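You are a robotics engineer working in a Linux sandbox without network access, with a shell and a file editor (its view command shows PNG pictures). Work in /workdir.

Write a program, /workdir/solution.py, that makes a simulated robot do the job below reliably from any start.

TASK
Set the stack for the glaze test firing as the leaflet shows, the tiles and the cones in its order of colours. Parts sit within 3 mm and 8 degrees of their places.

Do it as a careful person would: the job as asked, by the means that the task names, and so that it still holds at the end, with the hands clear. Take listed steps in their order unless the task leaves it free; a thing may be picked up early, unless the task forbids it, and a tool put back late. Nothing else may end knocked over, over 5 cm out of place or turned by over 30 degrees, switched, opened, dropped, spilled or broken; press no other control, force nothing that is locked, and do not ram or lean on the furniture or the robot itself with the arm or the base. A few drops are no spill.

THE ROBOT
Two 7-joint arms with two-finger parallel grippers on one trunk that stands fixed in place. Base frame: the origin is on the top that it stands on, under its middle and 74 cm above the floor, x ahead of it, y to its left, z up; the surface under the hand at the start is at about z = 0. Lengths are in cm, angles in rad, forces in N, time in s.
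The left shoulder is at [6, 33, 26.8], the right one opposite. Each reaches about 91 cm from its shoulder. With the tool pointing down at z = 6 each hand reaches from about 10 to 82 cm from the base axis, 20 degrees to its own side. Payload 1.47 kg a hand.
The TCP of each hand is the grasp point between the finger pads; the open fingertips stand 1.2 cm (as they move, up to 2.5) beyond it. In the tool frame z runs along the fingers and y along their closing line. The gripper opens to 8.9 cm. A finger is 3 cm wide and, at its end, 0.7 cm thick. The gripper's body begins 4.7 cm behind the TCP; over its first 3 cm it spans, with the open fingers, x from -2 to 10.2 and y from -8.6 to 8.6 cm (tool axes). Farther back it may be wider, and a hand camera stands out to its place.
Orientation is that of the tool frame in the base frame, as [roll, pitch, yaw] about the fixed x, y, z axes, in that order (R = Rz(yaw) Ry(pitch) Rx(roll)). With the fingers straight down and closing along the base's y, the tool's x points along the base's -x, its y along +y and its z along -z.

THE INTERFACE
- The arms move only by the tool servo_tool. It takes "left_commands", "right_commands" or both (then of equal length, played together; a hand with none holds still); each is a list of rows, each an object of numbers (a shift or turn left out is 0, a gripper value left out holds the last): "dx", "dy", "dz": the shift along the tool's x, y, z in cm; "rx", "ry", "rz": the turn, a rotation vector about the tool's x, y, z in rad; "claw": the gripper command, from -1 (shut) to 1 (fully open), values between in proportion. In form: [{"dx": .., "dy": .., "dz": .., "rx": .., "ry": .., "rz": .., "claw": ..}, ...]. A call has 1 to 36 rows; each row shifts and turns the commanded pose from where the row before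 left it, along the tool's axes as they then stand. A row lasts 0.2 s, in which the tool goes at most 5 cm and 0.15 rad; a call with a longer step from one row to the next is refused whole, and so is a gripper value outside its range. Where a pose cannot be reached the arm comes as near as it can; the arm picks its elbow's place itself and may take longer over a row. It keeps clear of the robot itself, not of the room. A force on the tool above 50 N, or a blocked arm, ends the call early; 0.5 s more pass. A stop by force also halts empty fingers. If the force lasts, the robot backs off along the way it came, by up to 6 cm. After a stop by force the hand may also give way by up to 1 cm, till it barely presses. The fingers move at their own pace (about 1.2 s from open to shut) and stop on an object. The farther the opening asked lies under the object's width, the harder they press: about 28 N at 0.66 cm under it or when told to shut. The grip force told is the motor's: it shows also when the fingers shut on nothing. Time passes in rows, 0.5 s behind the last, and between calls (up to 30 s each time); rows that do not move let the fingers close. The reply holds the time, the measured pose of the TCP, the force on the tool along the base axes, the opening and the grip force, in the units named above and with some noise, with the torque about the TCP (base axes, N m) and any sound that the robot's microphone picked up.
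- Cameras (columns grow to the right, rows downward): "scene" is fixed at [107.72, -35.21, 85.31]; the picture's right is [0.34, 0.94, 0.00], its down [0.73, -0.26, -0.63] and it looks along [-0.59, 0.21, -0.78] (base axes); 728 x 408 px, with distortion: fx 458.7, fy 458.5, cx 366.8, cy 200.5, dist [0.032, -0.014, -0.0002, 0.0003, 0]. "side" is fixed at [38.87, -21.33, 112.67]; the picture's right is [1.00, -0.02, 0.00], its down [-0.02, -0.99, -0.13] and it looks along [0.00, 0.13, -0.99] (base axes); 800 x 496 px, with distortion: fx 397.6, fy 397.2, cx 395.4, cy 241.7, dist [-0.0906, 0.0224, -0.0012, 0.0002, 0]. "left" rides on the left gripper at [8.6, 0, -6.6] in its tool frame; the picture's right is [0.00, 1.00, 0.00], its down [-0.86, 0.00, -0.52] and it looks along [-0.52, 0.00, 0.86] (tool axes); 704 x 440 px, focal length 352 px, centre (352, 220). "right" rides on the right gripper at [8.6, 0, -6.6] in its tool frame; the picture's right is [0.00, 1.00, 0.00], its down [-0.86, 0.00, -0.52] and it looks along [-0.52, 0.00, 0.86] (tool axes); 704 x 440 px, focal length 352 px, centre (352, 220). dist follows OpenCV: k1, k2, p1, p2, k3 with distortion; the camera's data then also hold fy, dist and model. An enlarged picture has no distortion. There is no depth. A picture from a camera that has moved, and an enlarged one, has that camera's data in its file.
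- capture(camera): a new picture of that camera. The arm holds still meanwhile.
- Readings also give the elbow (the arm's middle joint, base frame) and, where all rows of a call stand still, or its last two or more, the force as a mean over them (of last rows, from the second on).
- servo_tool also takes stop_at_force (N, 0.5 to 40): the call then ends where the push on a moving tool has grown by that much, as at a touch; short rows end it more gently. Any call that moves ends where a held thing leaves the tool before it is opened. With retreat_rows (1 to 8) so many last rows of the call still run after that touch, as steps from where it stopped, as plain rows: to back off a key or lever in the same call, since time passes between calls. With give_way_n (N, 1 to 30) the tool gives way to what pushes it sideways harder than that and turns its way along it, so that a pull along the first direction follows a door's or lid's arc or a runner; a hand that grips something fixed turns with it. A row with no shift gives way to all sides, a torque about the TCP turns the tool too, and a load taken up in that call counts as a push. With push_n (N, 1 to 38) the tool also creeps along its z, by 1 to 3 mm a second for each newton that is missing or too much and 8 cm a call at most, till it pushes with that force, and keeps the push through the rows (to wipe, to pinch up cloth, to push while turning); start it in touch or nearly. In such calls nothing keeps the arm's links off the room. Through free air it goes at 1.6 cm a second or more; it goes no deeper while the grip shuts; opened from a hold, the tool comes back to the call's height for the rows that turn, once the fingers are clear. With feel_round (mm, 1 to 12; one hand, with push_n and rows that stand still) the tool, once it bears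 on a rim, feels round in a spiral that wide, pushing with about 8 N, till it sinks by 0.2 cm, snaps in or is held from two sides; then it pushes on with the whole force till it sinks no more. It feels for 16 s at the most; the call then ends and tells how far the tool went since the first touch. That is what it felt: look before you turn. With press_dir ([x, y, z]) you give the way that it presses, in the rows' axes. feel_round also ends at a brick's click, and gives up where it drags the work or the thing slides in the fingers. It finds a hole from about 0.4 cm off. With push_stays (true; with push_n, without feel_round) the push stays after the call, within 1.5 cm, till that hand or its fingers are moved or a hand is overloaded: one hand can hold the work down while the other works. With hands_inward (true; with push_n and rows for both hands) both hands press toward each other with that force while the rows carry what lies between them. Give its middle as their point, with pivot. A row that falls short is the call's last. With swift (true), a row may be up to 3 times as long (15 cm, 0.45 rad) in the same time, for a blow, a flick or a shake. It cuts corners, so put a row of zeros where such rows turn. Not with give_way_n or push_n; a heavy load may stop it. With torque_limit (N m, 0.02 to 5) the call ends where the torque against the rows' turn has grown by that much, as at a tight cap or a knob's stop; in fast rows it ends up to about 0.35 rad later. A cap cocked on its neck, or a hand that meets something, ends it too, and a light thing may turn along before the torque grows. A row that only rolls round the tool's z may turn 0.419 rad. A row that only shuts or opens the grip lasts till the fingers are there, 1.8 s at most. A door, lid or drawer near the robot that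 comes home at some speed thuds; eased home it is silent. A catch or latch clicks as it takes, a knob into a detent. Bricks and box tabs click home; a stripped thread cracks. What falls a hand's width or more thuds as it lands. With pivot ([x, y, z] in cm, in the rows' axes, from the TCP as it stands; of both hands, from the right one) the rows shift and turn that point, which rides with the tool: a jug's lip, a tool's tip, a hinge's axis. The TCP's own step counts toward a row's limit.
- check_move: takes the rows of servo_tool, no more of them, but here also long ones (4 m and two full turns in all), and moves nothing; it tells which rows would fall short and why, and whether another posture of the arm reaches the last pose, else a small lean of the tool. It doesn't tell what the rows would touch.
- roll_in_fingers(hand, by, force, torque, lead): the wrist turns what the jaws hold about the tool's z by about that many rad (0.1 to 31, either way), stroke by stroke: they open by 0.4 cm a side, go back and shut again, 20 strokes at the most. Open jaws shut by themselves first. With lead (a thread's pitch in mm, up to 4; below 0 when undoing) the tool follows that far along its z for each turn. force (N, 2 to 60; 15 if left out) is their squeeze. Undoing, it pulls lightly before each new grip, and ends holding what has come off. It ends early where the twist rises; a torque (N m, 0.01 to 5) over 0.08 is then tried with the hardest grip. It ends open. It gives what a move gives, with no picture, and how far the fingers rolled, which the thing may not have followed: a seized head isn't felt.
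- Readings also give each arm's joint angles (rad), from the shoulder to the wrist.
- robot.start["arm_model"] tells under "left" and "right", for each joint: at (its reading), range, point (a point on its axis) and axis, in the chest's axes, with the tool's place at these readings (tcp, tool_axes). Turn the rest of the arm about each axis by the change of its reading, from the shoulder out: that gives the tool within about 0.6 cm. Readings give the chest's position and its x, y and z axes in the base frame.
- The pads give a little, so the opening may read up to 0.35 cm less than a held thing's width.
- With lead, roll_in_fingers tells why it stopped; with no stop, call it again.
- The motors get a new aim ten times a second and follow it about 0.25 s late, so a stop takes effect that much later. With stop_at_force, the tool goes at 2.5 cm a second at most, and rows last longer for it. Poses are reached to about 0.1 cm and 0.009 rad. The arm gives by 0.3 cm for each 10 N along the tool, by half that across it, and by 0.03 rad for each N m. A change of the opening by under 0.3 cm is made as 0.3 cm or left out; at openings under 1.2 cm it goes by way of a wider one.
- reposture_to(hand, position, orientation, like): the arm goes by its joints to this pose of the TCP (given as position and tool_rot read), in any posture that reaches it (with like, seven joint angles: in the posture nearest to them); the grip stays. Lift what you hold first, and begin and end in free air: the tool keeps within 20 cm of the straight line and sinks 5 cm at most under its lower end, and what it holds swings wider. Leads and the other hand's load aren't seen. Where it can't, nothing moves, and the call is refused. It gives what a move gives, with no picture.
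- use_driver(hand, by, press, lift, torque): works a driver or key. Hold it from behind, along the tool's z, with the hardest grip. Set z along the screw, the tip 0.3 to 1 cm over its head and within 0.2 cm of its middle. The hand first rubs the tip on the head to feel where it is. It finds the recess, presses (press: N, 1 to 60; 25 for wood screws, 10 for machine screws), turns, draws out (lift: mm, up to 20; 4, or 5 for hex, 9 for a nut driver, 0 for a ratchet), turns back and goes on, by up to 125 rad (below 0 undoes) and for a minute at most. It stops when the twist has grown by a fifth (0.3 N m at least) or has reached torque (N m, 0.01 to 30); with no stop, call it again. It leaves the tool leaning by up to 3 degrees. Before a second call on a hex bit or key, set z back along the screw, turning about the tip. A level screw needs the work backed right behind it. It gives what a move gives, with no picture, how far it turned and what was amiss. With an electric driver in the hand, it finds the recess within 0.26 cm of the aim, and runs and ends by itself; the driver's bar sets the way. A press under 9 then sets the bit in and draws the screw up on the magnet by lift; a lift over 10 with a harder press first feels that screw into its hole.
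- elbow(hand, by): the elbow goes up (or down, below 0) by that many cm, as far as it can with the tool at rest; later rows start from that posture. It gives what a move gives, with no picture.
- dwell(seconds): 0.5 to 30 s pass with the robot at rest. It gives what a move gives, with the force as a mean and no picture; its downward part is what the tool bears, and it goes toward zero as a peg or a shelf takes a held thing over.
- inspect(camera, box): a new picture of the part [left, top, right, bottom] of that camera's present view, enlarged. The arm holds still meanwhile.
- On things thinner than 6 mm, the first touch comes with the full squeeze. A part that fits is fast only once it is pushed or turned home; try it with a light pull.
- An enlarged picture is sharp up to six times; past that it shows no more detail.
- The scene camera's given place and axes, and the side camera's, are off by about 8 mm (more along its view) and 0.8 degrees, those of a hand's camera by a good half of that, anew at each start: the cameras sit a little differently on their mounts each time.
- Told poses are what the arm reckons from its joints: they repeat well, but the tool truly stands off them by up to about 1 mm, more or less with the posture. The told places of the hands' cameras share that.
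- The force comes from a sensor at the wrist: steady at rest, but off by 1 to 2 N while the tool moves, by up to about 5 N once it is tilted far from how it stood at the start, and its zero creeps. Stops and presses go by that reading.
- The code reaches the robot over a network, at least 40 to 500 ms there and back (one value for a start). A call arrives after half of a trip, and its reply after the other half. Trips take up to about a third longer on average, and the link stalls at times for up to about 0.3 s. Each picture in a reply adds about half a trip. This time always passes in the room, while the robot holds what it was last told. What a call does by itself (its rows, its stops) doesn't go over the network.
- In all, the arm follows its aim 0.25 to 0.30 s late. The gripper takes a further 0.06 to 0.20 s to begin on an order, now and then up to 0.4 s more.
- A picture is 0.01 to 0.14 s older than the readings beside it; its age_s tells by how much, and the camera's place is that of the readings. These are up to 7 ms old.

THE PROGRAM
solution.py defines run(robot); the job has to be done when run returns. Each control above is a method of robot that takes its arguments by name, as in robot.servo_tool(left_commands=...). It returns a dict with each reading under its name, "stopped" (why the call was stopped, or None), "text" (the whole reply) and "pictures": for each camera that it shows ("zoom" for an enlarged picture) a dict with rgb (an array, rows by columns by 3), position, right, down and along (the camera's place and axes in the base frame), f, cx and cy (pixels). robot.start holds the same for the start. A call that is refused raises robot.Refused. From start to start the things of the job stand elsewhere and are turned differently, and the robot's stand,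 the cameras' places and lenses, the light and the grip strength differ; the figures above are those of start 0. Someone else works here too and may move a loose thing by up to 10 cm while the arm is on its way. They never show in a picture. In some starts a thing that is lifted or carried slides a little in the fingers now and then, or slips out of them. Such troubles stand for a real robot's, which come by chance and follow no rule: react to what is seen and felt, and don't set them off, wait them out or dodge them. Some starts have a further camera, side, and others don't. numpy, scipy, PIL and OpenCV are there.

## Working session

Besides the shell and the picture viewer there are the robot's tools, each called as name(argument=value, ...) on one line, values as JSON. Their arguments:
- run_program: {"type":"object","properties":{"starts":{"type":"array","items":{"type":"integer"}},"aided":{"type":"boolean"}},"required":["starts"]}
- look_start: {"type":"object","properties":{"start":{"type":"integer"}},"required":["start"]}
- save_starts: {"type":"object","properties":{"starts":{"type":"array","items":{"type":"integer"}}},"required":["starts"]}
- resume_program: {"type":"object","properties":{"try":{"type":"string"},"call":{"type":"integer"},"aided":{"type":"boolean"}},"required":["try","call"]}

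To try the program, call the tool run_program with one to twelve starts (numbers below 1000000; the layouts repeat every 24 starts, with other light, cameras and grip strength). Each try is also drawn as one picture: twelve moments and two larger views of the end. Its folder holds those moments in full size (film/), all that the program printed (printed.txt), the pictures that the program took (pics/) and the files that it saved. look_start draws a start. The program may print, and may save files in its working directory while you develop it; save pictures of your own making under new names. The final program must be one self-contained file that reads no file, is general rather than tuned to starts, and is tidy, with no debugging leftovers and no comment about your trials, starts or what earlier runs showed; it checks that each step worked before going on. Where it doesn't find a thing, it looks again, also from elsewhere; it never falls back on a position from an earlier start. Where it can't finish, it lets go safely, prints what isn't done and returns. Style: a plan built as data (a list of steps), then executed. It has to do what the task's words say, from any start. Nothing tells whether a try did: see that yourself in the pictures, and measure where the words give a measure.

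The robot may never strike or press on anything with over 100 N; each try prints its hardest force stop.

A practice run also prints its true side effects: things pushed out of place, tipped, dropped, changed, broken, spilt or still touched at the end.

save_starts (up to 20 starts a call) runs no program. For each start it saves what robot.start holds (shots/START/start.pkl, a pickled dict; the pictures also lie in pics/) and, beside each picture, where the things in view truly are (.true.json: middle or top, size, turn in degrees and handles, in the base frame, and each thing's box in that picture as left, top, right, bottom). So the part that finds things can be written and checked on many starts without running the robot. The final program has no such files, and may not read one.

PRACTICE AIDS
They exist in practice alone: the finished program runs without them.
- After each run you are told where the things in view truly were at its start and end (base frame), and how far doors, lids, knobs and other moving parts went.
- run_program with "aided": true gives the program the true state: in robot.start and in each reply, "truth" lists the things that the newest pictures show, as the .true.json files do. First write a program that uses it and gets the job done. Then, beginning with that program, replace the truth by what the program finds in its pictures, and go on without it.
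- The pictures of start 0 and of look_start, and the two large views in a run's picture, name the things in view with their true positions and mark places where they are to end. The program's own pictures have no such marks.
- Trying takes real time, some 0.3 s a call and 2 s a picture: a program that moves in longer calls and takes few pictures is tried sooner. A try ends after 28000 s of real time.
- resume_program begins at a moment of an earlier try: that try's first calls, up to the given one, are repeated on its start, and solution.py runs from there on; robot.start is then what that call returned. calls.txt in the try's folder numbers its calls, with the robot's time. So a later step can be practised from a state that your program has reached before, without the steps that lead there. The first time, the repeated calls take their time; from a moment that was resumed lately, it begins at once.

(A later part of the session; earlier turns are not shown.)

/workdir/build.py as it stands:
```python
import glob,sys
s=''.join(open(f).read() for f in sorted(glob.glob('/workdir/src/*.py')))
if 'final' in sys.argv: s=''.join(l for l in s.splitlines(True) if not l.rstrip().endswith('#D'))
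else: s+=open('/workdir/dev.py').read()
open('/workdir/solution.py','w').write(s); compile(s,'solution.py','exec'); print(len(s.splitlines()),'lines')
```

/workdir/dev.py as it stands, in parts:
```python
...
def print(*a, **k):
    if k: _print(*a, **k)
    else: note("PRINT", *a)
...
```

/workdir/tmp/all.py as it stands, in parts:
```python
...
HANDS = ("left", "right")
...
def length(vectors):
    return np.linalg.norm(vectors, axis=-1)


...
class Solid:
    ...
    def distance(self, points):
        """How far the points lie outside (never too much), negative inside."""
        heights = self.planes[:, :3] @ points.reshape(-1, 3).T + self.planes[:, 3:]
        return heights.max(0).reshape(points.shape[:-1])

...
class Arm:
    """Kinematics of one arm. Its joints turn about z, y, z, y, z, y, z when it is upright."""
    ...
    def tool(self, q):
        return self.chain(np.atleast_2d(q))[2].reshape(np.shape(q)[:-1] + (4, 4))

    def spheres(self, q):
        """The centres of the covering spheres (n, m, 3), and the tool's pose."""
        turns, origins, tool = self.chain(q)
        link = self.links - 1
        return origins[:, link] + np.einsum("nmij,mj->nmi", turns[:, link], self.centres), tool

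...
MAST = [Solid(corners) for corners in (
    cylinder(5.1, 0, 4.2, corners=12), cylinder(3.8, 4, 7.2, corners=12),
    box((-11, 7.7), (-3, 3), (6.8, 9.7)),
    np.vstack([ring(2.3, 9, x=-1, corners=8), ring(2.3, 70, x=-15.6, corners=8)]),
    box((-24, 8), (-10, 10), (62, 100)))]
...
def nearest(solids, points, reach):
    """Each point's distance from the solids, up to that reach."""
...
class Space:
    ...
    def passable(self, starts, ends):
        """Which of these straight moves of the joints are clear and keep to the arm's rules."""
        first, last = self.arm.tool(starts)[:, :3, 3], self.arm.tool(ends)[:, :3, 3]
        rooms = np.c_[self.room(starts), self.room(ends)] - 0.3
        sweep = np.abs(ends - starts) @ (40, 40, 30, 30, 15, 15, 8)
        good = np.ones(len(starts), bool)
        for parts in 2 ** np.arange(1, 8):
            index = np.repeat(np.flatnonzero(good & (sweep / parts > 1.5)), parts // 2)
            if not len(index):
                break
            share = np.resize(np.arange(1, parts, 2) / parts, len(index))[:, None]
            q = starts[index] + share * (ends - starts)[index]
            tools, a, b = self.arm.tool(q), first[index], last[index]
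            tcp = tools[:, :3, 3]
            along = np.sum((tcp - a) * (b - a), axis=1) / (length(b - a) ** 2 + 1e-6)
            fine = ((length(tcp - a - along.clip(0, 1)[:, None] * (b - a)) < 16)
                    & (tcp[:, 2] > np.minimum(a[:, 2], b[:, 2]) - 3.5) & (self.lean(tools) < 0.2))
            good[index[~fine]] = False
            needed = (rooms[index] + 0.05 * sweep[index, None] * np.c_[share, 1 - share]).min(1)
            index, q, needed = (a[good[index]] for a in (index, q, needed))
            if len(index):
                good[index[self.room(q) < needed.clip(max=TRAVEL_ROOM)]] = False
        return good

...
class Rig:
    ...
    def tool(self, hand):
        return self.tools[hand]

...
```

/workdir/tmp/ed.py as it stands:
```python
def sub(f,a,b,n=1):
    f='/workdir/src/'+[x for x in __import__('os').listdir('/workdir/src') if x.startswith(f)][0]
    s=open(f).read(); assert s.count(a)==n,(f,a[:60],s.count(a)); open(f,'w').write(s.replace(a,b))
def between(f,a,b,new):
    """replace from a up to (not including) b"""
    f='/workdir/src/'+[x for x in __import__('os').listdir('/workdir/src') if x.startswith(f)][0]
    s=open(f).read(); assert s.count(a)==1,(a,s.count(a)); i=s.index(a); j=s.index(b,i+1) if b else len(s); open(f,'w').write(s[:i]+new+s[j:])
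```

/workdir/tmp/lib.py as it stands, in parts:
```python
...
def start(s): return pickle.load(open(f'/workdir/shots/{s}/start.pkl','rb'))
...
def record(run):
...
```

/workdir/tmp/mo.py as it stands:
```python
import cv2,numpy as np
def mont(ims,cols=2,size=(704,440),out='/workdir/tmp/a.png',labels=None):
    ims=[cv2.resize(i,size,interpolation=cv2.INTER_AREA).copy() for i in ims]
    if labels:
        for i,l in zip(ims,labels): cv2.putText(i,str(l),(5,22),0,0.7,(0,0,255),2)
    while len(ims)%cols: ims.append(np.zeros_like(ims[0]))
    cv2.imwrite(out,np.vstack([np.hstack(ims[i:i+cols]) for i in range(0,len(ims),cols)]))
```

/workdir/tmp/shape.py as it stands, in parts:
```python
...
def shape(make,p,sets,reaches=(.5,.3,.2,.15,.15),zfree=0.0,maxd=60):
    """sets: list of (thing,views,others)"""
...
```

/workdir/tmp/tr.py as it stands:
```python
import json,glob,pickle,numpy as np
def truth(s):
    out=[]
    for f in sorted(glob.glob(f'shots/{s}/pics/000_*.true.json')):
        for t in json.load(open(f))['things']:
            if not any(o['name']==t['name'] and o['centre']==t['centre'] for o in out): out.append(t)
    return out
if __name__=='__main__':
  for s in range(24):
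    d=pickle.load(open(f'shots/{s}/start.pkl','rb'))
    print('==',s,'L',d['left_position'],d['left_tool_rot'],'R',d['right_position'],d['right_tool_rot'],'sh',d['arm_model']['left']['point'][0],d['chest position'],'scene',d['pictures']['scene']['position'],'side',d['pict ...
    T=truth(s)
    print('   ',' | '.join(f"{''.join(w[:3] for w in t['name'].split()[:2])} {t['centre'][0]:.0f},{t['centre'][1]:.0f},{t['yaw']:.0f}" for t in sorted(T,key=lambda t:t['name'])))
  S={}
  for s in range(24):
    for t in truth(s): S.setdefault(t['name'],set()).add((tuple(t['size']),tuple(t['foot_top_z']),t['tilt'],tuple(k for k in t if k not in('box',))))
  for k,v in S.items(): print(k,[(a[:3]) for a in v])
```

```bash
cd /workdir/tmp && cat > t117.py <<'E'
from lib import *
import os
rows=[]
for d in sorted(glob.glob('/workdir/runs/0[23]*_start*')):
    run=os.path.basename(d)
    if not os.path.exists(d+'/rec.pkl') or int(run[:3])<28: continue
    rec=record(run); last=dict(rec[0][3]); st=rec[0][3]; arms={h:Arm(st,h) for h in HANDS}
    for n,name,k,r in rec[1:]:
        if name=='reposture_to' and isinstance(r,str):
            h=k['hand']; a=arms[h]; q0=np.array(last[h+'_joint angles'])*a.sign; like=np.array(k['like'])*a.sign
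            Q=np.linspace(q0,like,30); T=a.tool(Q)[:,:3,3]
            c=a.spheres(Q)[0]
            col=(a.column[0].distance(c[:,a.links>4])-a.radii[a.links>4]).min()
            mast=(nearest(MAST,c.reshape(-1,3),20).reshape(c.shape[:2])-a.radii).min()
            print(run,n,h[0],'w',round(last[h+'_width'],1),q0.round(1),like.round(1),T[0].round(),T[-1].round(),'sink',round(min(T[0,2],T[-1,2])-T[:,2].min(),1),'col',round(col),'mast',round(mast))
        if not isinstance(r,str): last.update(r)
E
python t117.py | sed 's/  */ /g; s/\. / /g; s/\.]/]/g' | cut -c1-190
```

```text
028_start103 298 l w 0.9 [-0.5 0.6 1.1 2.2 -1.3 2.3 1.1] [-1.6 -0.2 2 2.9 -1.1 1.5 1.3] [44 28 24] [29 16 16] sink 0.0 col 6 mast 11
028_start110 267 l w 0.9 [-1 1 1 1.6 0 -0.7 0.7] [-0.7 0.6 0.4 1.6 0.9 -1 0.7] [80 5 35] [ 60 -15 39] sink 1.8 col 36 mast 9
028_start110 267 l w 0.9 [-1 1 1 1.6 0 -0.7 0.7] [-0.7 0.7 0.5 1.5 0.6 -0.8 0.8] [80 5 35] [ 69 -10 39] sink 1.3 col 36 mast 11
028_start110 275 r w 3.3 [-0.3 0.5 1.3 0.6 -0.8 1.9 0.6] [-0.8 0.6 0.8 0.8 0.6 1.8 0 ] [ 59 -22 59] [ 62 -35 54] sink 1.9 col 29 mast 14
028_start115 195 l w 4.3 [-0.2 -1 -1 2.3 -0.6 2.2 -0.3] [-0.3 0.2 -0.5 2.7 -1.2 2.3 0.1] [-0 13 26] [ 1 6 33] sink 0.0 col 8 mast 2
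028_start95 326 l w 3.3 [ 0.8 -0.6 -2.2 2.3 -0.7 -0.5 -1.5] [ 1.4 -0.8 -2.5 2.3 -0.7 -1.2 -1.8] [ 32 -22 22] [ 39 -16 22] sink 0.0 col 21 mast 4
029_start120 33 l w 8.9 [-0.7 -0.1 -0 2.4 0 0.8 -2.2] [ 0.2 0.9 -1.1 0.8 -0.1 1 -2.3] [38 3 18] [72 -3 50] sink 0.0 col 16 mast 6
029_start120 34 l w 8.9 [-0.7 0.2 -0.2 1.9 -0.1 1 -2.2] [ 0.2 0.9 -1.1 0.8 -0.1 1 -2.3] [39 -8 20] [72 -3 50] sink 0.0 col 26 mast 7
029_start120 35 l w 8.9 [-0.5 0.3 -0.3 1.5 -0.1 1.2 -2.3] [ 0.2 0.9 -1.1 0.8 -0.1 1 -2.3] [ 44 -14 31] [72 -3 50] sink 0.0 col 29 mast 7
029_start120 393 l w 1.6 [-0.6 1 0.2 1.1 0.7 0.5 1.9] [-0.6 0.6 0.1 1.4 -0.7 1.6 -0.9] [79 -0 12] [44 -8 23] sink 0.6 col 34 mast 8
029_start120 394 l w 1.6 [-0.6 0.7 0.1 1.2 0.3 1 1.2] [-0.6 0.6 0.1 1.4 -0.7 1.6 -0.9] [69 -1 25] [44 -8 23] sink 3.2 col 34 mast 8
029_start120 394 l w 1.6 [-0.6 0.7 0.1 1.2 0.3 1 1.2] [-0.6 0.5 0.1 1.3 -0.7 1.8 -1 ] [69 -1 25] [44 -8 29] sink 2.9 col 33 mast 8
029_start121 262 l w 3.0 [ 0.5 -0.8 0.8 2.9 0.4 1.5 -0.5] [-0.3 0.1 -0.1 2 -0 1.5 -1 ] [10 46 12] [40 16 19] sink 0.0 col 5 mast 10
029_start123 271 l w 3.3 [ 0.2 0.4 -2.1 0.8 0.7 2.4 2.2] [-0 0.5 -0.5 1.4 -1.4 2.4 -2.3] [23 6 61] [34 1 51] sink 1.0 col 21 mast 3
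029_start124 372 r w 1.6 [ 0.7 1.1 -2 2.6 0.7 1.4 1.7] [ 1 0.1 -1.3 2.2 -0.1 1.8 2.2] [ 12 -59 14] [ 27 -41 20] sink 1.9 col 9 mast 8
029_start124 372 r w 1.6 [ 0.7 1.1 -2 2.6 0.7 1.4 1.7] [ 1.1 -0 -0.7 2.1 -0.3 2 2.1] [ 12 -59 14] [ 29 -33 26] sink 3.2 col 8 mast 7
029_start124 372 r w 1.6 [ 0.7 1.1 -2 2.6 0.7 1.4 1.7] [ 1 -0.1 -0.8 2.2 -0.4 1.9 2.4] [ 12 -59 14] [ 30 -41 24] sink 3.0 col 8 mast 8
029_start131 263 r w 2.3 [-0.8 0.6 0.8 2.8 1.7 1.2 -1.7] [-1 0.2 1 2.9 1.8 1.4 -1.5] [33 -8 10] [33 -8 15] sink 0.0 col 5 mast 14
032_start124 393 r w 1.6 [ 0.6 1.2 -1.9 2.6 0.8 1.4 1.7] [ 0.9 0.1 -0.9 2.1 -0.3 2 2 ] [ 12 -59 14] [ 31 -40 25] sink 2.3 col 9 mast 8
032_start124 393 r w 1.6 [ 0.6 1.2 -1.9 2.6 0.8 1.4 1.7] [ 0.9 -0 -1.1 2.1 0 1.9 1.9] [ 12 -59 14] [ 32 -37 23] sink 2.8 col 9 mast 9
032_start124 393 r w 1.6 [ 0.6 1.2 -1.9 2.6 0.8 1.4 1.7] [ 0.8 0.1 -1.2 2.1 0.2 1.7 1.9] [ 12 -59 14] [ 35 -41 21] sink 2.6 col 9 mast 9
032_start124 397 r w 1.6 [ 1.1 0.8 -1.7 2.1 0.4 1.7 1.3] [ 1 -0.4 -0.4 2.1 -0.3 1.8 2.4] [ 34 -46 20] [ 33 -24 31] sink 3.1 col 17 mast 5
032_start124 397 r w 1.6 [ 1.1 0.8 -1.7 2.1 0.4 1.7 1.3] [ 1.1 -0.2 -0.7 2.1 -0.1 1.8 2.1] [ 34 -46 20] [ 32 -23 26] sink 3.0 col 17 mast 5
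032_start134 214 l w 4.4 [-0.7 -0.2 -0.1 2.4 -0.9 0.8 0.5] [-0.2 -0.6 -1.3 2.8 -2.3 0.5 1.9] [29 -6 20] [20 -3 11] sink 0.0 col 6 mast 3
032_start134 215 l w 4.4 [-0.5 -0.3 -0.5 2.6 -0.8 0.9 0.4] [-0.2 -0.6 -1.3 2.8 -2.3 0.5 1.9] [23 -2 17] [20 -3 11] sink 0.0 col 6 mast 3
032_start134 216 l w 4.4 [-0.4 -0.3 -1.1 2.7 -1.2 0.2 1.1] [-0.2 -0.6 -1.3 2.8 -2.3 0.5 1.9] [16 -9 13] [20 -3 11] sink 0.0 col 7 mast 2
032_start134 225 l w 3.0 [-0.3 -0.4 -1.1 2.8 -2.4 0.4 2.1] [-0.1 0.2 -0.7 2.3 -0.9 0.9 -0.9] [20 -3 11] [25 -9 12] sink 0.0 col 8 mast 4
```

```bash
cd /workdir/tmp && cat > t118.py <<'E'
from lib import *
rows=pickle.load(open('repos.pkl','rb')); st=start(0); arms={h:Arm(st,h) for h in HANDS}
X=[]
for r in rows:
    T=arms[r['h']].tool(np.linspace(r['q0'],r['like'],24)); P=T[:,:3,3]; a,b=P[0],P[-1]
    al=((P-a)@(b-a)/(length(b-a)**2+1e-6)).clip(0,1); dv=length(P-a-al[:,None]*(b-a)).max()
    X.append((min(a[2],b[2])-P[:,2].min(),dv,np.abs(r['like']-r['q0']).max(),r['like'][3],abs(r['like'][1]),abs(r['q0'][1]),bool(r['ref'])))
X=np.array(X,float)
for i,(nm,e) in enumerate((('sink',[0,.5,1,1.5,2,2.5,3,3.5,9]),('dev',[0,4,8,10,12,14,16,30]),('dq',[0,.5,1,2,3,4,7]),('q4',[0,1,2,2.4,2.6,2.7,2.8,2.9,3.2]),('q2',[0,.1,.3,.6,.9,1.1,1.3,2]),('q2from',[0,.1,.3,.6,.9,1.1,1.3,2]))):
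    print(nm,[(a,int(((X[:,i]>=a)&(X[:,i]<b)).sum()),f"{100*X[(X[:,i]>=a)&(X[:,i]<b),-1].mean():.1f}%") for a,b in zip(e,e[1:]) if ((X[:,i]>=a)&(X[:,i]<b)).any()])
E
python t118.py
```

```text
sink [(0, 11777, '1.4%'), (0.5, 483, '0.8%'), (1, 320, '1.9%'), (1.5, 246, '2.4%'), (2, 206, '3.4%'), (2.5, 148, '2.0%'), (3, 107, '3.7%'), (3.5, 1, '0.0%')]
dev [(0, 9701, '1.2%'), (4, 2349, '1.6%'), (8, 508, '1.4%'), (10, 352, '3.1%'), (12, 222, '3.2%'), (14, 156, '7.1%')]
dq [(0, 2351, '2.4%'), (0.5, 5069, '1.4%'), (1, 4210, '1.0%'), (2, 933, '1.2%'), (3, 576, '1.4%'), (4, 149, '2.7%')]
q4 [(0, 789, '2.9%'), (1, 6755, '1.0%'), (2, 3460, '0.7%'), (2.4, 1270, '0.9%'), (2.6, 538, '0.7%'), (2.7, 262, '0.0%'), (2.8, 186, '26.9%'), (2.9, 28, '32.1%')]
q2 [(0, 455, '2.2%'), (0.1, 1506, '3.8%'), (0.3, 3223, '1.0%'), (0.6, 3733, '1.4%'), (0.9, 3280, '0.9%'), (1.1, 1075, '1.0%'), (1.3, 16, '12.5%')]
q2from [(0, 471, '3.2%'), (0.1, 1551, '3.2%'), (0.3, 3391, '1.3%'), (0.6, 3980, '1.3%'), (0.9, 3131, '0.8%'), (1.1, 683, '0.6%'), (1.3, 80, '2.5%')]
```

```bash
cd /workdir/tmp && python - <<'E'
from ed import *
sub('50','''(b - a)) < 16)''','''(b - a)) < 14)''')
sub('50','''np.minimum(a[:, 2], b[:, 2]) - 3.5)''','''np.minimum(a[:, 2], b[:, 2]) - 2.5)''')
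E
cd ..; python build.py
```

```text
2885 lines
```

run_program(starts=[144,145,146,147,148,149,150,151,152,153,154,155], aided=true)

```text
start 144: the program ran to its end; ended at 965 s after 506 calls; force stops 0; side effects: none; picture: runs/033_start144/film.png
truly, at the start (base frame, cm): marked bottom shelf middle [35.4, -5.6, 0.8], turned 92.0 degrees; spigot prop middle [5.8, -7.4, 3.0], turned -79.0 degrees; prop extension middle [49.5, 15.2, 1.4], turned 164.0 degrees; spigot prop middle [31.4, -24.9, 3.0], turned -48.0 degrees; prop extension middle [9.3, -14.5, 1.4], turned 173.0 degrees; spigot prop middle [3.7, 7.9, 3.0], turned 34.0 degrees; prop extension middle [19.6, 29.1, 1.4], turned 22.0 degrees; slotted tile setter middle [15.6, 8.1, 1.0], turned 13.0 degrees; blue trial tile middle [18.6, 15.3, 3.6], turned -1.0 degrees; green trial tile middle [24.4, 15.3, 3.6], turned -1.0 degrees; red trial tile middle [12.8, 15.4, 3.6], turned -1.0 degrees; thin top shelf middle [68.7, 9.4, 3.3], turned 0.0 degrees; cone plaque middle [59.2, -11.4, 0.8], turned 86.0 degrees; yellow witness cone middle [84.6, 0.4, 3.0], turned -110.0 degrees; pink witness cone middle [87.5, -5.1, 3.0], turned -107.0 degrees; grey witness cone middle [68.7, -17.6, 3.0], turned 33.0 degrees
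truly, at the end (base frame, cm): marked bottom shelf middle [35.4, -5.6, 0.8], turned 92.0 degrees; spigot prop middle [41.9, -13.7, 4.6], turned -152.0 degrees; prop extension middle [41.9, -13.7, 8.0], turned 137.0 degrees; spigot prop middle [29.3, -5.8, 4.6], turned -31.0 degrees; prop extension middle [29.3, -5.8, 8.0], turned 115.0 degrees; spigot prop middle [41.3, 2.9, 4.6], turned -23.0 degrees; prop extension middle [41.3, 2.8, 8.0], turned -21.0 degrees; slotted tile setter middle [35.5, -5.7, 2.6], turned -88.0 degrees; blue trial tile middle [35.7, -10.6, 5.2], turned 92.0 degrees; green trial tile middle [35.5, -5.7, 5.2], turned 92.0 degrees; red trial tile middle [35.4, -0.7, 5.2], turned 93.0 degrees; thin top shelf middle [35.4, -5.6, 9.9], turned 92.0 degrees; cone plaque middle [39.1, -7.4, 11.1], turned 93.0 degrees; yellow witness cone middle [39.4, -10.6, 13.9], turned 93.0 degrees; pink witness cone middle [39.5, -7.6, 13.9], turned -147.0 degrees; grey witness cone middle [39.0, -4.1, 13.9], turned 93.0 degrees
sim 965 real 2075 cpu 183 calls 503

start 145: the program ran to its end; ended at 822 s after 435 calls; force stops 0; side effects: none; picture: runs/033_start145/film.png
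truly, at the start (base frame, cm): marked bottom shelf middle [33.0, 1.2, 0.8], turned -97.0 degrees; spigot prop middle [15.3, 20.2, 3.0], turned -176.0 degrees; prop extension middle [8.2, 41.0, 1.4], turned 42.0 degrees; spigot prop middle [54.9, 33.6, 3.0], turned -92.0 degrees; prop extension middle [18.8, 3.7, 1.4], turned 166.0 degrees; spigot prop middle [29.1, 17.9, 3.0], turned 103.0 degrees; prop extension middle [22.7, 19.4, 1.4], turned 139.0 degrees; slotted tile setter middle [35.6, 41.4, 1.0], turned 18.0 degrees; blue trial tile middle [44.4, 24.2, 3.6], turned -88.0 degrees; green trial tile middle [44.6, 18.4, 3.6], turned -88.0 degrees; red trial tile middle [44.2, 30.0, 3.6], turned -88.0 degrees; thin top shelf middle [39.2, -28.0, 3.3], turned -91.0 degrees; cone plaque middle [14.2, -17.1, 0.8], turned -138.0 degrees; yellow witness cone middle [37.6, -45.2, 3.0], turned 66.0 degrees; pink witness cone middle [22.6, -23.7, 3.0], turned -78.0 degrees; grey witness cone middle [17.3, -34.5, 3.0], turned 94.0 degrees
truly, at the end (base frame, cm): marked bottom shelf middle [33.0, 1.2, 0.8], turned -97.0 degrees; spigot prop middle [27.9, 10.2, 4.6], turned -108.0 degrees; prop extension middle [25.8, -6.3, 8.0], turned -45.0 degrees; spigot prop middle [25.8, -6.3, 4.6], turned 171.0 degrees; prop extension middle [39.4, 0.4, 8.0], turned 143.0 degrees; spigot prop middle [39.3, 0.4, 4.6], turned 66.0 degrees; prop extension middle [28.0, 10.2, 8.0], turned 147.0 degrees; slotted tile setter middle [32.8, 1.2, 2.6], turned -97.0 degrees; blue trial tile middle [33.5, 6.0, 5.2], turned -97.0 degrees; green trial tile middle [32.8, 1.2, 5.2], turned -98.0 degrees; red trial tile middle [32.2, -3.7, 5.2], turned -97.0 degrees; thin top shelf middle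 [33.0, 1.1, 9.9], turned -97.0 degrees; cone plaque middle [29.8, 3.5, 11.1], turned -99.0 degrees; yellow witness cone middle [29.9, 6.9, 13.9], turned 21.0 degrees; pink witness cone middle [29.4, 3.7, 13.9], turned 21.0 degrees; grey witness cone middle [28.9, 0.7, 13.9], turned 21.0 degrees
sim 822 real 1804 cpu 150 calls 435

start 146: the program ran to its end; ended at 1123 s after 489 calls; force stops 0; side effects: none; picture: runs/033_start146/film.png
truly, at the start (base frame, cm): marked bottom shelf middle [26.9, 2.2, 0.8], turned -6.0 degrees; spigot prop middle [13.6, 22.5, 3.0], turned -160.0 degrees; prop extension middle [43.6, -4.2, 1.4], turned 50.0 degrees; spigot prop middle [53.4, 39.5, 3.0], turned -112.0 degrees; prop extension middle [13.7, 42.6, 1.4], turned -83.0 degrees; spigot prop middle [35.2, 36.0, 3.0], turned 149.0 degrees; prop extension middle [9.1, 12.8, 1.4], turned 74.0 degrees; slotted tile setter middle [35.1, 23.0, 1.0], turned -87.0 degrees; blue trial tile middle [43.5, 21.3, 3.6], turned -88.0 degrees; green trial tile middle [43.7, 15.5, 3.6], turned -88.0 degrees; red trial tile middle [43.3, 27.1, 3.6], turned -88.0 degrees; thin top shelf middle [37.0, -27.3, 3.3], turned -94.0 degrees; cone plaque middle [20.8, -15.0, 0.8], turned -47.0 degrees; yellow witness cone middle [6.6, -21.8, 3.0], turned -157.0 degrees; pink witness cone middle [29.9, -44.4, 3.0], turned -29.0 degrees; grey witness cone middle [17.0, -35.6, 3.0], turned 90.0 degrees
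truly, at the end (base frame, cm): marked bottom shelf middle [26.9, 2.2, 0.8], turned -6.0 degrees; spigot prop middle [27.5, 8.3, 4.6], turned -123.0 degrees; prop extension middle [18.1, -3.1, 8.0], turned -17.0 degrees; spigot prop middle [34.6, -4.8, 4.6], turned -163.0 degrees; prop extension middle [27.4, 8.3, 8.0], turned 83.0 degrees; slotted tile setter middle [27.0, 2.1, 2.6], turned -6.0 degrees; blue trial tile middle [22.1, 2.6, 5.2], turned 174.0 degrees; green trial tile middle [27.0, 2.1, 5.2], turned 174.0 degrees; red trial tile middle [31.9, 1.5, 5.2], turned 174.0 degrees; thin top shelf middle [27.0, 2.2, 9.9], turned -6.0 degrees; cone plaque middle [24.7, -1.2, 11.1], turned -5.0 degrees; yellow witness cone middle [21.3, -1.4, 13.9], turned 115.0 degrees; pink witness cone middle [24.4, -1.7, 13.9], turned 115.0 degrees; grey witness cone middle [27.5, -1.9, 13.9], turned 115.0 degrees; trial cup middle [29.2, 5.0, 13.0], turned 164.0 degrees; leaflet middle [59.6, 3.2, 13.3], turned -92.0 degrees
sim 1123 real 2211 cpu 174 calls 483

start 147: the program ran to its end; ended at 909 s after 461 calls; force stops 0; side effects: none; picture: runs/033_start147/film.png
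truly, at the start (base frame, cm): marked bottom shelf middle [25.1, -1.3, 0.8], turned 164.0 degrees; spigot prop middle [52.4, 26.0, 3.0], turned -30.0 degrees; prop extension middle [44.3, -3.0, 1.4], turned 97.0 degrees; spigot prop middle [6.1, 7.8, 3.0], turned 16.0 degrees; prop extension middle [30.2, 40.2, 1.4], turned 104.0 degrees; spigot prop middle [39.6, 41.7, 3.0], turned 35.0 degrees; prop extension middle [43.1, 7.0, 1.4], turned 174.0 degrees; slotted tile setter middle [36.0, 24.6, 1.0], turned -94.0 degrees; blue trial tile middle [42.9, 21.3, 3.6], turned -92.0 degrees; green trial tile middle [42.7, 15.5, 3.6], turned -92.0 degrees; red trial tile middle [43.1, 27.1, 3.6], turned -92.0 degrees; thin top shelf middle [39.8, -28.1, 3.3], turned -87.0 degrees; cone plaque middle [16.2, -23.1, 0.8], turned -5.0 degrees; yellow witness cone middle [22.2, -28.1, 3.0], turned 99.0 degrees; pink witness cone middle [16.1, -48.6, 3.0], turned -92.0 degrees; grey witness cone middle [24.1, -16.4, 3.0], turned -31.0 degrees
truly, at the end (base frame, cm): marked bottom shelf middle [25.1, -1.3, 0.8], turned 164.0 degrees; spigot prop middle [34.8, 2.3, 4.6], turned -91.0 degrees; prop extension middle [23.4, -7.3, 8.0], turned 81.0 degrees; spigot prop middle [23.4, -7.2, 4.6], turned 90.0 degrees; prop extension middle [18.9, 6.9, 8.0], turned 103.0 degrees; spigot prop middle [18.9, 6.9, 4.6], turned -41.0 degrees; prop extension middle [34.8, 2.3, 8.0], turned 173.0 degrees; slotted tile setter middle [25.1, -1.1, 2.6], turned -16.0 degrees; blue trial tile middle [29.8, -2.5, 5.2], turned -16.0 degrees; green trial tile middle [25.1, -1.1, 5.2], turned -16.0 degrees; red trial tile middle [20.4, 0.2, 5.2], turned 164.0 degrees; thin top shelf middle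 [25.1, -1.3, 9.9], turned 164.0 degrees; cone plaque middle [27.9, 1.6, 11.1], turned 164.0 degrees; yellow witness cone middle [31.0, 1.2, 13.9], turned 43.0 degrees; pink witness cone middle [28.2, 1.9, 13.9], turned -75.0 degrees; grey witness cone middle [25.1, 2.8, 13.9], turned -76.0 degrees
sim 909 real 1980 cpu 163 calls 460

start 148: the program ran to its end; ended at 949 s after 475 calls; force stops 0; side effects: none; picture: runs/033_start148/film.png
truly, at the start (base frame, cm): marked bottom shelf middle [29.7, -18.4, 0.8], turned -92.0 degrees; spigot prop middle [15.1, -14.0, 3.0], turned 110.0 degrees; prop extension middle [43.0, -29.4, 1.4], turned 49.0 degrees; spigot prop middle [9.6, -6.5, 3.0], turned -91.0 degrees; prop extension middle [43.7, 23.1, 1.4], turned -54.0 degrees; spigot prop middle [58.7, 9.3, 3.0], turned 83.0 degrees; prop extension middle [36.9, 21.1, 1.4], turned 165.0 degrees; slotted tile setter middle [31.2, 5.6, 1.0], turned -129.0 degrees; blue trial tile middle [44.7, 9.4, 3.6], turned -96.0 degrees; green trial tile middle [44.2, 3.6, 3.6], turned -96.0 degrees; red trial tile middle [45.3, 15.2, 3.6], turned -96.0 degrees; thin top shelf middle [37.4, -46.2, 3.3], turned -102.0 degrees; cone plaque middle [20.3, -38.4, 0.8], turned -53.0 degrees; yellow witness cone middle [35.9, -62.5, 3.0], turned -22.0 degrees; pink witness cone middle [10.3, -18.8, 3.0], turned 50.0 degrees; grey witness cone middle [10.7, -58.2, 3.0], turned 150.0 degrees
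truly, at the end (base frame, cm): marked bottom shelf middle [29.7, -18.4, 0.8], turned -92.0 degrees; spigot prop middle [36.0, -18.7, 4.6], turned 137.0 degrees; prop extension middle [36.1, -18.7, 8.0], turned 61.0 degrees; spigot prop middle [23.9, -10.0, 4.6], turned -78.0 degrees; prop extension middle [23.4, -26.5, 8.0], turned 68.0 degrees; spigot prop middle [23.3, -26.5, 4.6], turned -69.0 degrees; prop extension middle [24.0, -9.9, 8.0], turned 118.0 degrees; slotted tile setter middle [29.5, -18.4, 2.6], turned -92.0 degrees; blue trial tile middle [29.7, -13.4, 5.2], turned -92.0 degrees; green trial tile middle [29.5, -18.3, 5.2], turned -92.0 degrees; red trial tile middle [29.3, -23.2, 5.2], turned -92.0 degrees; thin top shelf middle [29.8, -18.4, 9.9], turned -92.0 degrees; cone plaque middle [26.3, -16.3, 11.1], turned -93.0 degrees; yellow witness cone middle [26.0, -12.9, 13.9], turned 27.0 degrees; pink witness cone middle [25.9, -16.0, 13.9], turned 27.0 degrees; grey witness cone middle [26.1, -19.4, 13.9], turned -93.0 degrees
sim 949 real 2171 cpu 190 calls 468

start 149: the program ran to its end; ended at 866 s after 427 calls; force stops 0; side effects: none; picture: runs/033_start149/film.png
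truly, at the start (base frame, cm): marked bottom shelf middle [31.1, 0.7, 0.8], turned -89.0 degrees; spigot prop middle [11.8, 23.0, 3.0], turned 37.0 degrees; prop extension middle [5.8, -7.7, 1.4], turned -150.0 degrees; spigot prop middle [36.1, 42.8, 3.0], turned -74.0 degrees; prop extension middle [25.6, 30.5, 1.4], turned -38.0 degrees; spigot prop middle [20.9, 40.8, 3.0], turned -154.0 degrees; prop extension middle [61.6, 26.1, 1.4], turned 149.0 degrees; slotted tile setter middle [30.5, 18.7, 1.0], turned 167.0 degrees; blue trial tile middle [43.4, 26.1, 3.6], turned -95.0 degrees; green trial tile middle [42.9, 20.3, 3.6], turned -95.0 degrees; red trial tile middle [44.0, 31.9, 3.6], turned -95.0 degrees; thin top shelf middle [39.1, -29.0, 3.3], turned -88.0 degrees; cone plaque middle [22.2, -20.4, 0.8], turned 101.0 degrees; yellow witness cone middle [15.4, -13.8, 3.0], turned 115.0 degrees; pink witness cone middle [43.6, -15.8, 3.0], turned 150.0 degrees; grey witness cone middle [20.9, -48.6, 3.0], turned 52.0 degrees
truly, at the end (base frame, cm): marked bottom shelf middle [31.1, 0.7, 0.8], turned -89.0 degrees; spigot prop middle [37.3, 0.9, 4.6], turned 143.0 degrees; prop extension middle [24.9, 9.0, 8.0], turned 151.0 degrees; spigot prop middle [25.0, -7.6, 4.6], turned -164.0 degrees; prop extension middle [37.3, 0.9, 8.0], turned -23.0 degrees; spigot prop middle [24.8, 9.0, 4.6], turned -138.0 degrees; slotted tile setter middle [30.9, 0.8, 2.6], turned 91.0 degrees; blue trial tile middle [30.8, 5.6, 5.2], turned -89.0 degrees; green trial tile middle [30.9, 0.8, 5.2], turned -89.0 degrees; red trial tile middle [30.9, -4.1, 5.2], turned -89.0 degrees; thin top shelf middle [31.1, 0.7, 9.9], turned -89.0 degrees; cone plaque middle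 [27.5, 2.6, 11.1], turned -89.0 degrees; yellow witness cone middle [27.1, 5.6, 13.9], turned 152.0 degrees; pink witness cone middle [27.1, 2.8, 13.9], turned 31.0 degrees; grey witness cone middle [27.1, -0.8, 13.9], turned 150.0 degrees; trial cup middle [34.2, -1.2, 13.0], turned 167.0 degrees
sim 866 real 1910 cpu 160 calls 427

start 150: the program ran to its end; ended at 846 s after 480 calls; force stops 0; side effects: none; picture: runs/033_start150/film.png
truly, at the start (base frame, cm): marked bottom shelf middle [32.1, -0.6, 0.8], turned -89.0 degrees; spigot prop middle [45.2, 7.0, 3.0], turned -172.0 degrees; prop extension middle [33.5, 37.2, 1.4], turned -53.0 degrees; spigot prop middle [55.8, 23.8, 3.0], turned -97.0 degrees; prop extension middle [6.5, 23.4, 1.4], turned 137.0 degrees; spigot prop middle [12.4, 4.3, 3.0], turned 55.0 degrees; prop extension middle [20.2, 32.4, 1.4], turned 177.0 degrees; slotted tile setter middle [27.9, 25.8, 1.0], turned -85.0 degrees; blue trial tile middle [43.9, 24.1, 3.6], turned -89.0 degrees; green trial tile middle [44.0, 18.3, 3.6], turned -89.0 degrees; red trial tile middle [43.8, 29.9, 3.6], turned -89.0 degrees; thin top shelf middle [36.1, -29.6, 3.3], turned -93.0 degrees; cone plaque middle [21.1, -20.6, 0.8], turned -118.0 degrees; yellow witness cone middle [12.1, -3.3, 3.0], turned 176.0 degrees; pink witness cone middle [18.3, 3.3, 3.0], turned 135.0 degrees; grey witness cone middle [33.3, -48.3, 3.0], turned 111.0 degrees
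truly, at the end (base frame, cm): marked bottom shelf middle [32.1, -0.6, 0.8], turned -89.0 degrees; spigot prop middle [38.3, -0.5, 4.6], turned 174.0 degrees; prop extension middle [26.2, -9.0, 8.0], turned -13.0 degrees; spigot prop middle [26.1, -9.0, 4.6], turned -155.0 degrees; prop extension middle [25.8, 7.6, 8.0], turned -133.0 degrees; spigot prop middle [25.8, 7.6, 4.6], turned 58.0 degrees; prop extension middle [38.3, -0.5, 8.0], turned -166.0 degrees; slotted tile setter middle [31.9, -0.6, 2.6], turned -89.0 degrees; blue trial tile middle [31.9, 4.4, 5.2], turned -89.0 degrees; green trial tile middle [32.0, -0.6, 5.2], turned -89.0 degrees; red trial tile middle [32.0, -5.5, 5.2], turned -89.0 degrees; thin top shelf middle [32.1, -0.8, 9.9], turned -89.0 degrees; cone plaque middle [28.5, 1.2, 11.1], turned -89.0 degrees; yellow witness cone middle [28.0, 4.1, 13.9], turned 151.0 degrees; pink witness cone middle [28.5, 1.2, 13.9], turned -89.0 degrees; grey witness cone middle [28.1, -2.3, 13.9], turned 151.0 degrees
sim 846 real 1943 cpu 163 calls 480

start 151: the program ran to its end; ended at 983 s after 436 calls; force stops 0; side effects: none; picture: runs/033_start151/film.png
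truly, at the start (base frame, cm): marked bottom shelf middle [24.3, 9.4, 0.8], turned 1.0 degrees; spigot prop middle [25.6, 24.6, 3.0], turned 12.0 degrees; prop extension middle [48.8, -3.2, 1.4], turned 90.0 degrees; spigot prop middle [48.8, 49.8, 3.0], turned 111.0 degrees; prop extension middle [24.8, 47.9, 1.4], turned -177.0 degrees; spigot prop middle [25.9, 34.6, 3.0], turned 89.0 degrees; prop extension middle [7.7, 22.4, 1.4], turned -35.0 degrees; slotted tile setter middle [36.5, 36.2, 1.0], turned 86.0 degrees; blue trial tile middle [44.5, 23.3, 3.6], turned -90.0 degrees; green trial tile middle [44.5, 17.5, 3.6], turned -90.0 degrees; red trial tile middle [44.4, 29.1, 3.6], turned -90.0 degrees; thin top shelf middle [38.6, -23.7, 3.3], turned -93.0 degrees; cone plaque middle [30.9, -42.6, 0.8], turned -87.0 degrees; yellow witness cone middle [31.8, -5.3, 3.0], turned 88.0 degrees; pink witness cone middle [27.4, -10.1, 3.0], turned 167.0 degrees; grey witness cone middle [7.4, -5.9, 3.0], turned -79.0 degrees
truly, at the end (base frame, cm): marked bottom shelf middle [24.3, 9.4, 0.8], turned 1.0 degrees; spigot prop middle [24.2, 15.5, 4.6], turned 13.0 degrees; spigot prop middle [32.6, 3.3, 4.6], turned 53.0 degrees; prop extension middle [32.6, 3.3, 8.0], turned -161.0 degrees; spigot prop middle [16.3, 3.0, 4.6], turned 105.0 degrees; prop extension middle [24.2, 15.4, 8.0], turned -34.0 degrees; slotted tile setter middle [24.3, 9.2, 2.6], turned 2.0 degrees; blue trial tile middle [19.4, 9.1, 5.2], turned -179.0 degrees; green trial tile middle [24.3, 9.2, 5.2], turned -179.0 degrees; red trial tile middle [29.3, 9.3, 5.2], turned -179.0 degrees; thin top shelf middle [24.3, 9.4, 9.9], turned -179.0 degrees; cone plaque middle [22.4, 5.8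, 11.1], turned 1.0 degrees; yellow witness cone middle [19.0, 5.3, 13.9], turned 121.0 degrees; pink witness cone middle [22.6, 5.4, 13.9], turned -118.0 degrees; grey witness cone middle [25.5, 5.8, 13.9], turned 2.0 degrees; trial cup middle [26.2, 12.4, 13.0], turned -96.0 degrees
sim 982 real 2022 cpu 162 calls 436

start 152: the program ran to its end; ended at 928 s after 512 calls; force stops 0; side effects: none; picture: runs/033_start152/film.png
truly, at the start (base frame, cm): marked bottom shelf middle [57.1, -3.7, 0.8], turned 74.0 degrees; spigot prop middle [40.6, -19.4, 3.0], turned 19.0 degrees; prop extension middle [36.0, 0.6, 1.4], turned -72.0 degrees; spigot prop middle [25.5, 2.1, 3.0], turned -98.0 degrees; prop extension middle [31.7, 9.1, 1.4], turned -30.0 degrees; spigot prop middle [35.1, 21.4, 3.0], turned -87.0 degrees; prop extension middle [28.9, -21.2, 1.4], turned -28.0 degrees; slotted tile setter middle [29.8, -7.5, 1.0], turned 25.0 degrees; blue trial tile middle [32.7, 15.2, 3.6], turned 2.0 degrees; green trial tile middle [38.5, 15.4, 3.6], turned 2.0 degrees; red trial tile middle [26.9, 15.1, 3.6], turned 2.0 degrees; thin top shelf middle [85.2, 5.2, 3.3], turned 4.0 degrees; cone plaque middle [73.9, -22.3, 0.8], turned -104.0 degrees; yellow witness cone middle [76.2, 17.0, 3.0], turned -77.0 degrees; pink witness cone middle [93.7, -26.1, 3.0], turned 169.0 degrees; grey witness cone middle [85.7, -22.8, 3.0], turned 89.0 degrees
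truly, at the end (base frame, cm): marked bottom shelf middle [57.1, -3.7, 0.8], turned 74.0 degrees; spigot prop middle [51.2, -1.9, 4.6], turned 33.0 degrees; prop extension middle [51.2, -1.9, 8.0], turned -74.0 degrees; spigot prop middle [60.7, -13.5, 4.6], turned -175.0 degrees; prop extension middle [65.4, 2.6, 8.0], turned -61.0 degrees; spigot prop middle [65.3, 2.6, 4.6], turned -119.0 degrees; prop extension middle [60.8, -13.5, 8.0], turned 31.0 degrees; slotted tile setter middle [57.3, -3.8, 2.6], turned 74.0 degrees; blue trial tile middle [55.9, -8.5, 5.2], turned -106.0 degrees; green trial tile middle [57.3, -3.8, 5.2], turned 74.0 degrees; red trial tile middle [58.7, 0.9, 5.2], turned 74.0 degrees; thin top shelf middle [57.2, -3.7, 9.9], turned 74.0 degrees; cone plaque middle [60.1, -6.6, 11.1], turned 74.0 degrees; yellow witness cone middle [59.6, -10.0, 13.9], turned -166.0 degrees; pink witness cone middle [60.5, -6.5, 13.9], turned -46.0 degrees; grey witness cone middle [61.3, -3.8, 13.9], turned -164.0 degrees
sim 928 real 2106 cpu 169 calls 512

start 153: the program ran to its end; ended at 926 s after 472 calls; force stops 0; side effects: none; picture: runs/033_start153/film.png
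truly, at the start (base frame, cm): marked bottom shelf middle [57.7, 3.7, 0.8], turned 0.0 degrees; spigot prop middle [20.3, 5.3, 3.0], turned 29.0 degrees; prop extension middle [36.1, 29.0, 1.4], turned -68.0 degrees; spigot prop middle [34.0, -20.7, 3.0], turned 168.0 degrees; prop extension middle [49.0, -15.0, 1.4], turned -140.0 degrees; spigot prop middle [24.1, -4.6, 3.0], turned -41.0 degrees; prop extension middle [53.4, -24.0, 1.4], turned 101.0 degrees; slotted tile setter middle [35.8, -1.7, 1.0], turned -18.0 degrees; blue trial tile middle [31.1, 15.8, 3.6], turned 3.0 degrees; green trial tile middle [36.9, 16.1, 3.6], turned 3.0 degrees; red trial tile middle [25.3, 15.5, 3.6], turned 3.0 degrees; thin top shelf middle [84.4, 8.2, 3.3], turned -5.0 degrees; cone plaque middle [81.2, -15.3, 0.8], turned 114.0 degrees; yellow witness cone middle [79.4, -6.3, 3.0], turned 28.0 degrees; pink witness cone middle [61.5, -19.0, 3.0], turned 2.0 degrees; grey witness cone middle [74.2, -14.3, 3.0], turned -32.0 degrees
truly, at the end (base frame, cm): marked bottom shelf middle [57.7, 3.7, 0.8], turned 0.0 degrees; spigot prop middle [66.0, -2.5, 4.6], turned -61.0 degrees; prop extension middle [66.0, -2.5, 8.0], turned -129.0 degrees; spigot prop middle [49.4, -2.5, 4.6], turned -178.0 degrees; prop extension middle [57.7, 9.8, 8.0], turned -110.0 degrees; spigot prop middle [57.8, 9.8, 4.6], turned -87.0 degrees; prop extension middle [49.5, -2.5, 8.0], turned 130.0 degrees; slotted tile setter middle [57.7, 3.5, 2.6], turned 0.0 degrees; blue trial tile middle [52.8, 3.6, 5.2], turned 0.0 degrees; green trial tile middle [57.7, 3.5, 5.2], turned 0.0 degrees; red trial tile middle [62.6, 3.5, 5.2], turned 0.0 degrees; thin top shelf middle [57.8, 3.7,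 9.9], turned 0.0 degrees; cone plaque middle [55.8, 0.1, 11.1], turned 0.0 degrees; yellow witness cone middle [52.5, 0.1, 13.9], turned 0.0 degrees; pink witness cone middle [55.7, 0.0, 13.9], turned 0.0 degrees; grey witness cone middle [58.9, 0.0, 13.9], turned 0.0 degrees
sim 926 real 2008 cpu 204 calls 472

start 154: the program ran to its end; ended at 1031 s after 529 calls; force stops 0; side effects: none; picture: runs/033_start154/film.png
truly, at the start (base frame, cm): marked bottom shelf middle [45.6, -5.1, 0.8], turned -90.0 degrees; spigot prop middle [41.4, 10.8, 3.0], turned -51.0 degrees; prop extension middle [32.7, 30.5, 1.4], turned 29.0 degrees; spigot prop middle [13.1, 10.1, 3.0], turned 78.0 degrees; prop extension middle [7.8, 3.0, 1.4], turned 68.0 degrees; spigot prop middle [11.0, 22.7, 3.0], turned 69.0 degrees; prop extension middle [50.2, 11.1, 1.4], turned -8.0 degrees; slotted tile setter middle [24.0, -3.0, 1.0], turned -119.0 degrees; blue trial tile middle [26.6, 12.7, 3.6], turned -2.0 degrees; green trial tile middle [32.4, 12.5, 3.6], turned -2.0 degrees; red trial tile middle [20.8, 12.9, 3.6], turned -2.0 degrees; thin top shelf middle [80.9, 7.2, 3.3], turned 14.0 degrees; cone plaque middle [71.5, -11.8, 0.8], turned 86.0 degrees; yellow witness cone middle [52.5, -20.8, 3.0], turned -95.0 degrees; pink witness cone middle [59.6, -20.3, 3.0], turned 179.0 degrees; grey witness cone middle [86.1, -15.6, 3.0], turned 103.0 degrees
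truly, at the end (base frame, cm): marked bottom shelf middle [45.6, -5.1, 0.8], turned -90.0 degrees; spigot prop middle [51.9, -5.1, 4.6], turned -65.0 degrees; prop extension middle [39.4, 3.1, 8.0], turned -46.0 degrees; spigot prop middle [39.4, 3.1, 4.6], turned 18.0 degrees; prop extension middle [39.5, -13.5, 8.0], turned 60.0 degrees; spigot prop middle [39.5, -13.5, 4.6], turned -115.0 degrees; prop extension middle [51.9, -5.0, 8.0], turned -37.0 degrees; slotted tile setter middle [45.4, -5.1, 2.6], turned -89.0 degrees; blue trial tile middle [45.4, -0.3, 5.2], turned -90.0 degrees; green trial tile middle [45.4, -5.1, 5.2], turned -90.0 degrees; red trial tile middle [45.4, -10.1, 5.2], turned -90.0 degrees; thin top shelf middle [45.7, -5.1, 9.9], turned 91.0 degrees; cone plaque middle [42.1, -3.1, 11.1], turned -90.0 degrees; yellow witness cone middle [42.0, 0.0, 13.9], turned -90.0 degrees; pink witness cone middle [41.7, -3.4, 13.9], turned 151.0 degrees; grey witness cone middle [41.7, -6.6, 13.9], turned 150.0 degrees
sim 1031 real 2172 cpu 192 calls 529

start 155: the program ran to its end; ended at 907 s after 415 calls; force stops 0; side effects: none; picture: runs/033_start155/film.png
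truly, at the start (base frame, cm): marked bottom shelf middle [35.4, 10.7, 0.8], turned -104.0 degrees; spigot prop middle [51.4, 47.5, 3.0], turned -134.0 degrees; prop extension middle [12.6, 40.0, 1.4], turned -166.0 degrees; spigot prop middle [15.4, 11.2, 3.0], turned 142.0 degrees; prop extension middle [38.8, 51.5, 1.4], turned -75.0 degrees; spigot prop middle [18.1, 47.4, 3.0], turned -159.0 degrees; prop extension middle [19.7, 33.1, 1.4], turned 37.0 degrees; slotted tile setter middle [32.8, 43.8, 1.0], turned 89.0 degrees; blue trial tile middle [43.9, 36.3, 3.6], turned -98.0 degrees; green trial tile middle [43.1, 30.6, 3.6], turned -98.0 degrees; red trial tile middle [44.6, 42.1, 3.6], turned -98.0 degrees; thin top shelf middle [39.5, -17.3, 3.3], turned -91.0 degrees; cone plaque middle [12.7, -0.6, 0.8], turned -103.0 degrees; yellow witness cone middle [18.4, -13.4, 3.0], turned 31.0 degrees; pink witness cone middle [8.1, -19.1, 3.0], turned 45.0 degrees; grey witness cone middle [36.6, -32.3, 3.0], turned -3.0 degrees
truly, at the end (base frame, cm): marked bottom shelf middle [35.4, 10.7, 0.8], turned -104.0 degrees; spigot prop middle [27.2, 4.1, 4.6], turned 152.0 degrees; prop extension middle [31.5, 20.2, 8.0], turned 165.0 degrees; spigot prop middle [41.3, 9.1, 4.6], turned -157.0 degrees; prop extension middle [27.1, 4.1, 8.0], turned -164.0 degrees; spigot prop middle [31.5, 20.2, 4.6], turned -159.0 degrees; prop extension middle [41.3, 9.1, 8.0], turned 98.0 degrees; slotted tile setter middle [35.2, 10.7, 2.6], turned 75.0 degrees; blue trial tile middle [36.4, 15.4, 5.2], turned -105.0 degrees; green trial tile middle [35.2, 10.7, 5.2], turned -105.0 degrees; red trial tile middle [33.9, 6.0, 5.2], turned -105.0 degrees; thin top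 shelf middle [35.4, 10.6, 9.9], turned -104.0 degrees; cone plaque middle [32.4, 13.5, 11.1], turned -104.0 degrees; yellow witness cone middle [32.9, 16.9, 13.9], turned 16.0 degrees; pink witness cone middle [32.4, 13.5, 13.9], turned -104.0 degrees; grey witness cone middle [31.2, 10.7, 13.9], turned 16.0 degrees
sim 906 real 1911 cpu 153 calls 414
```

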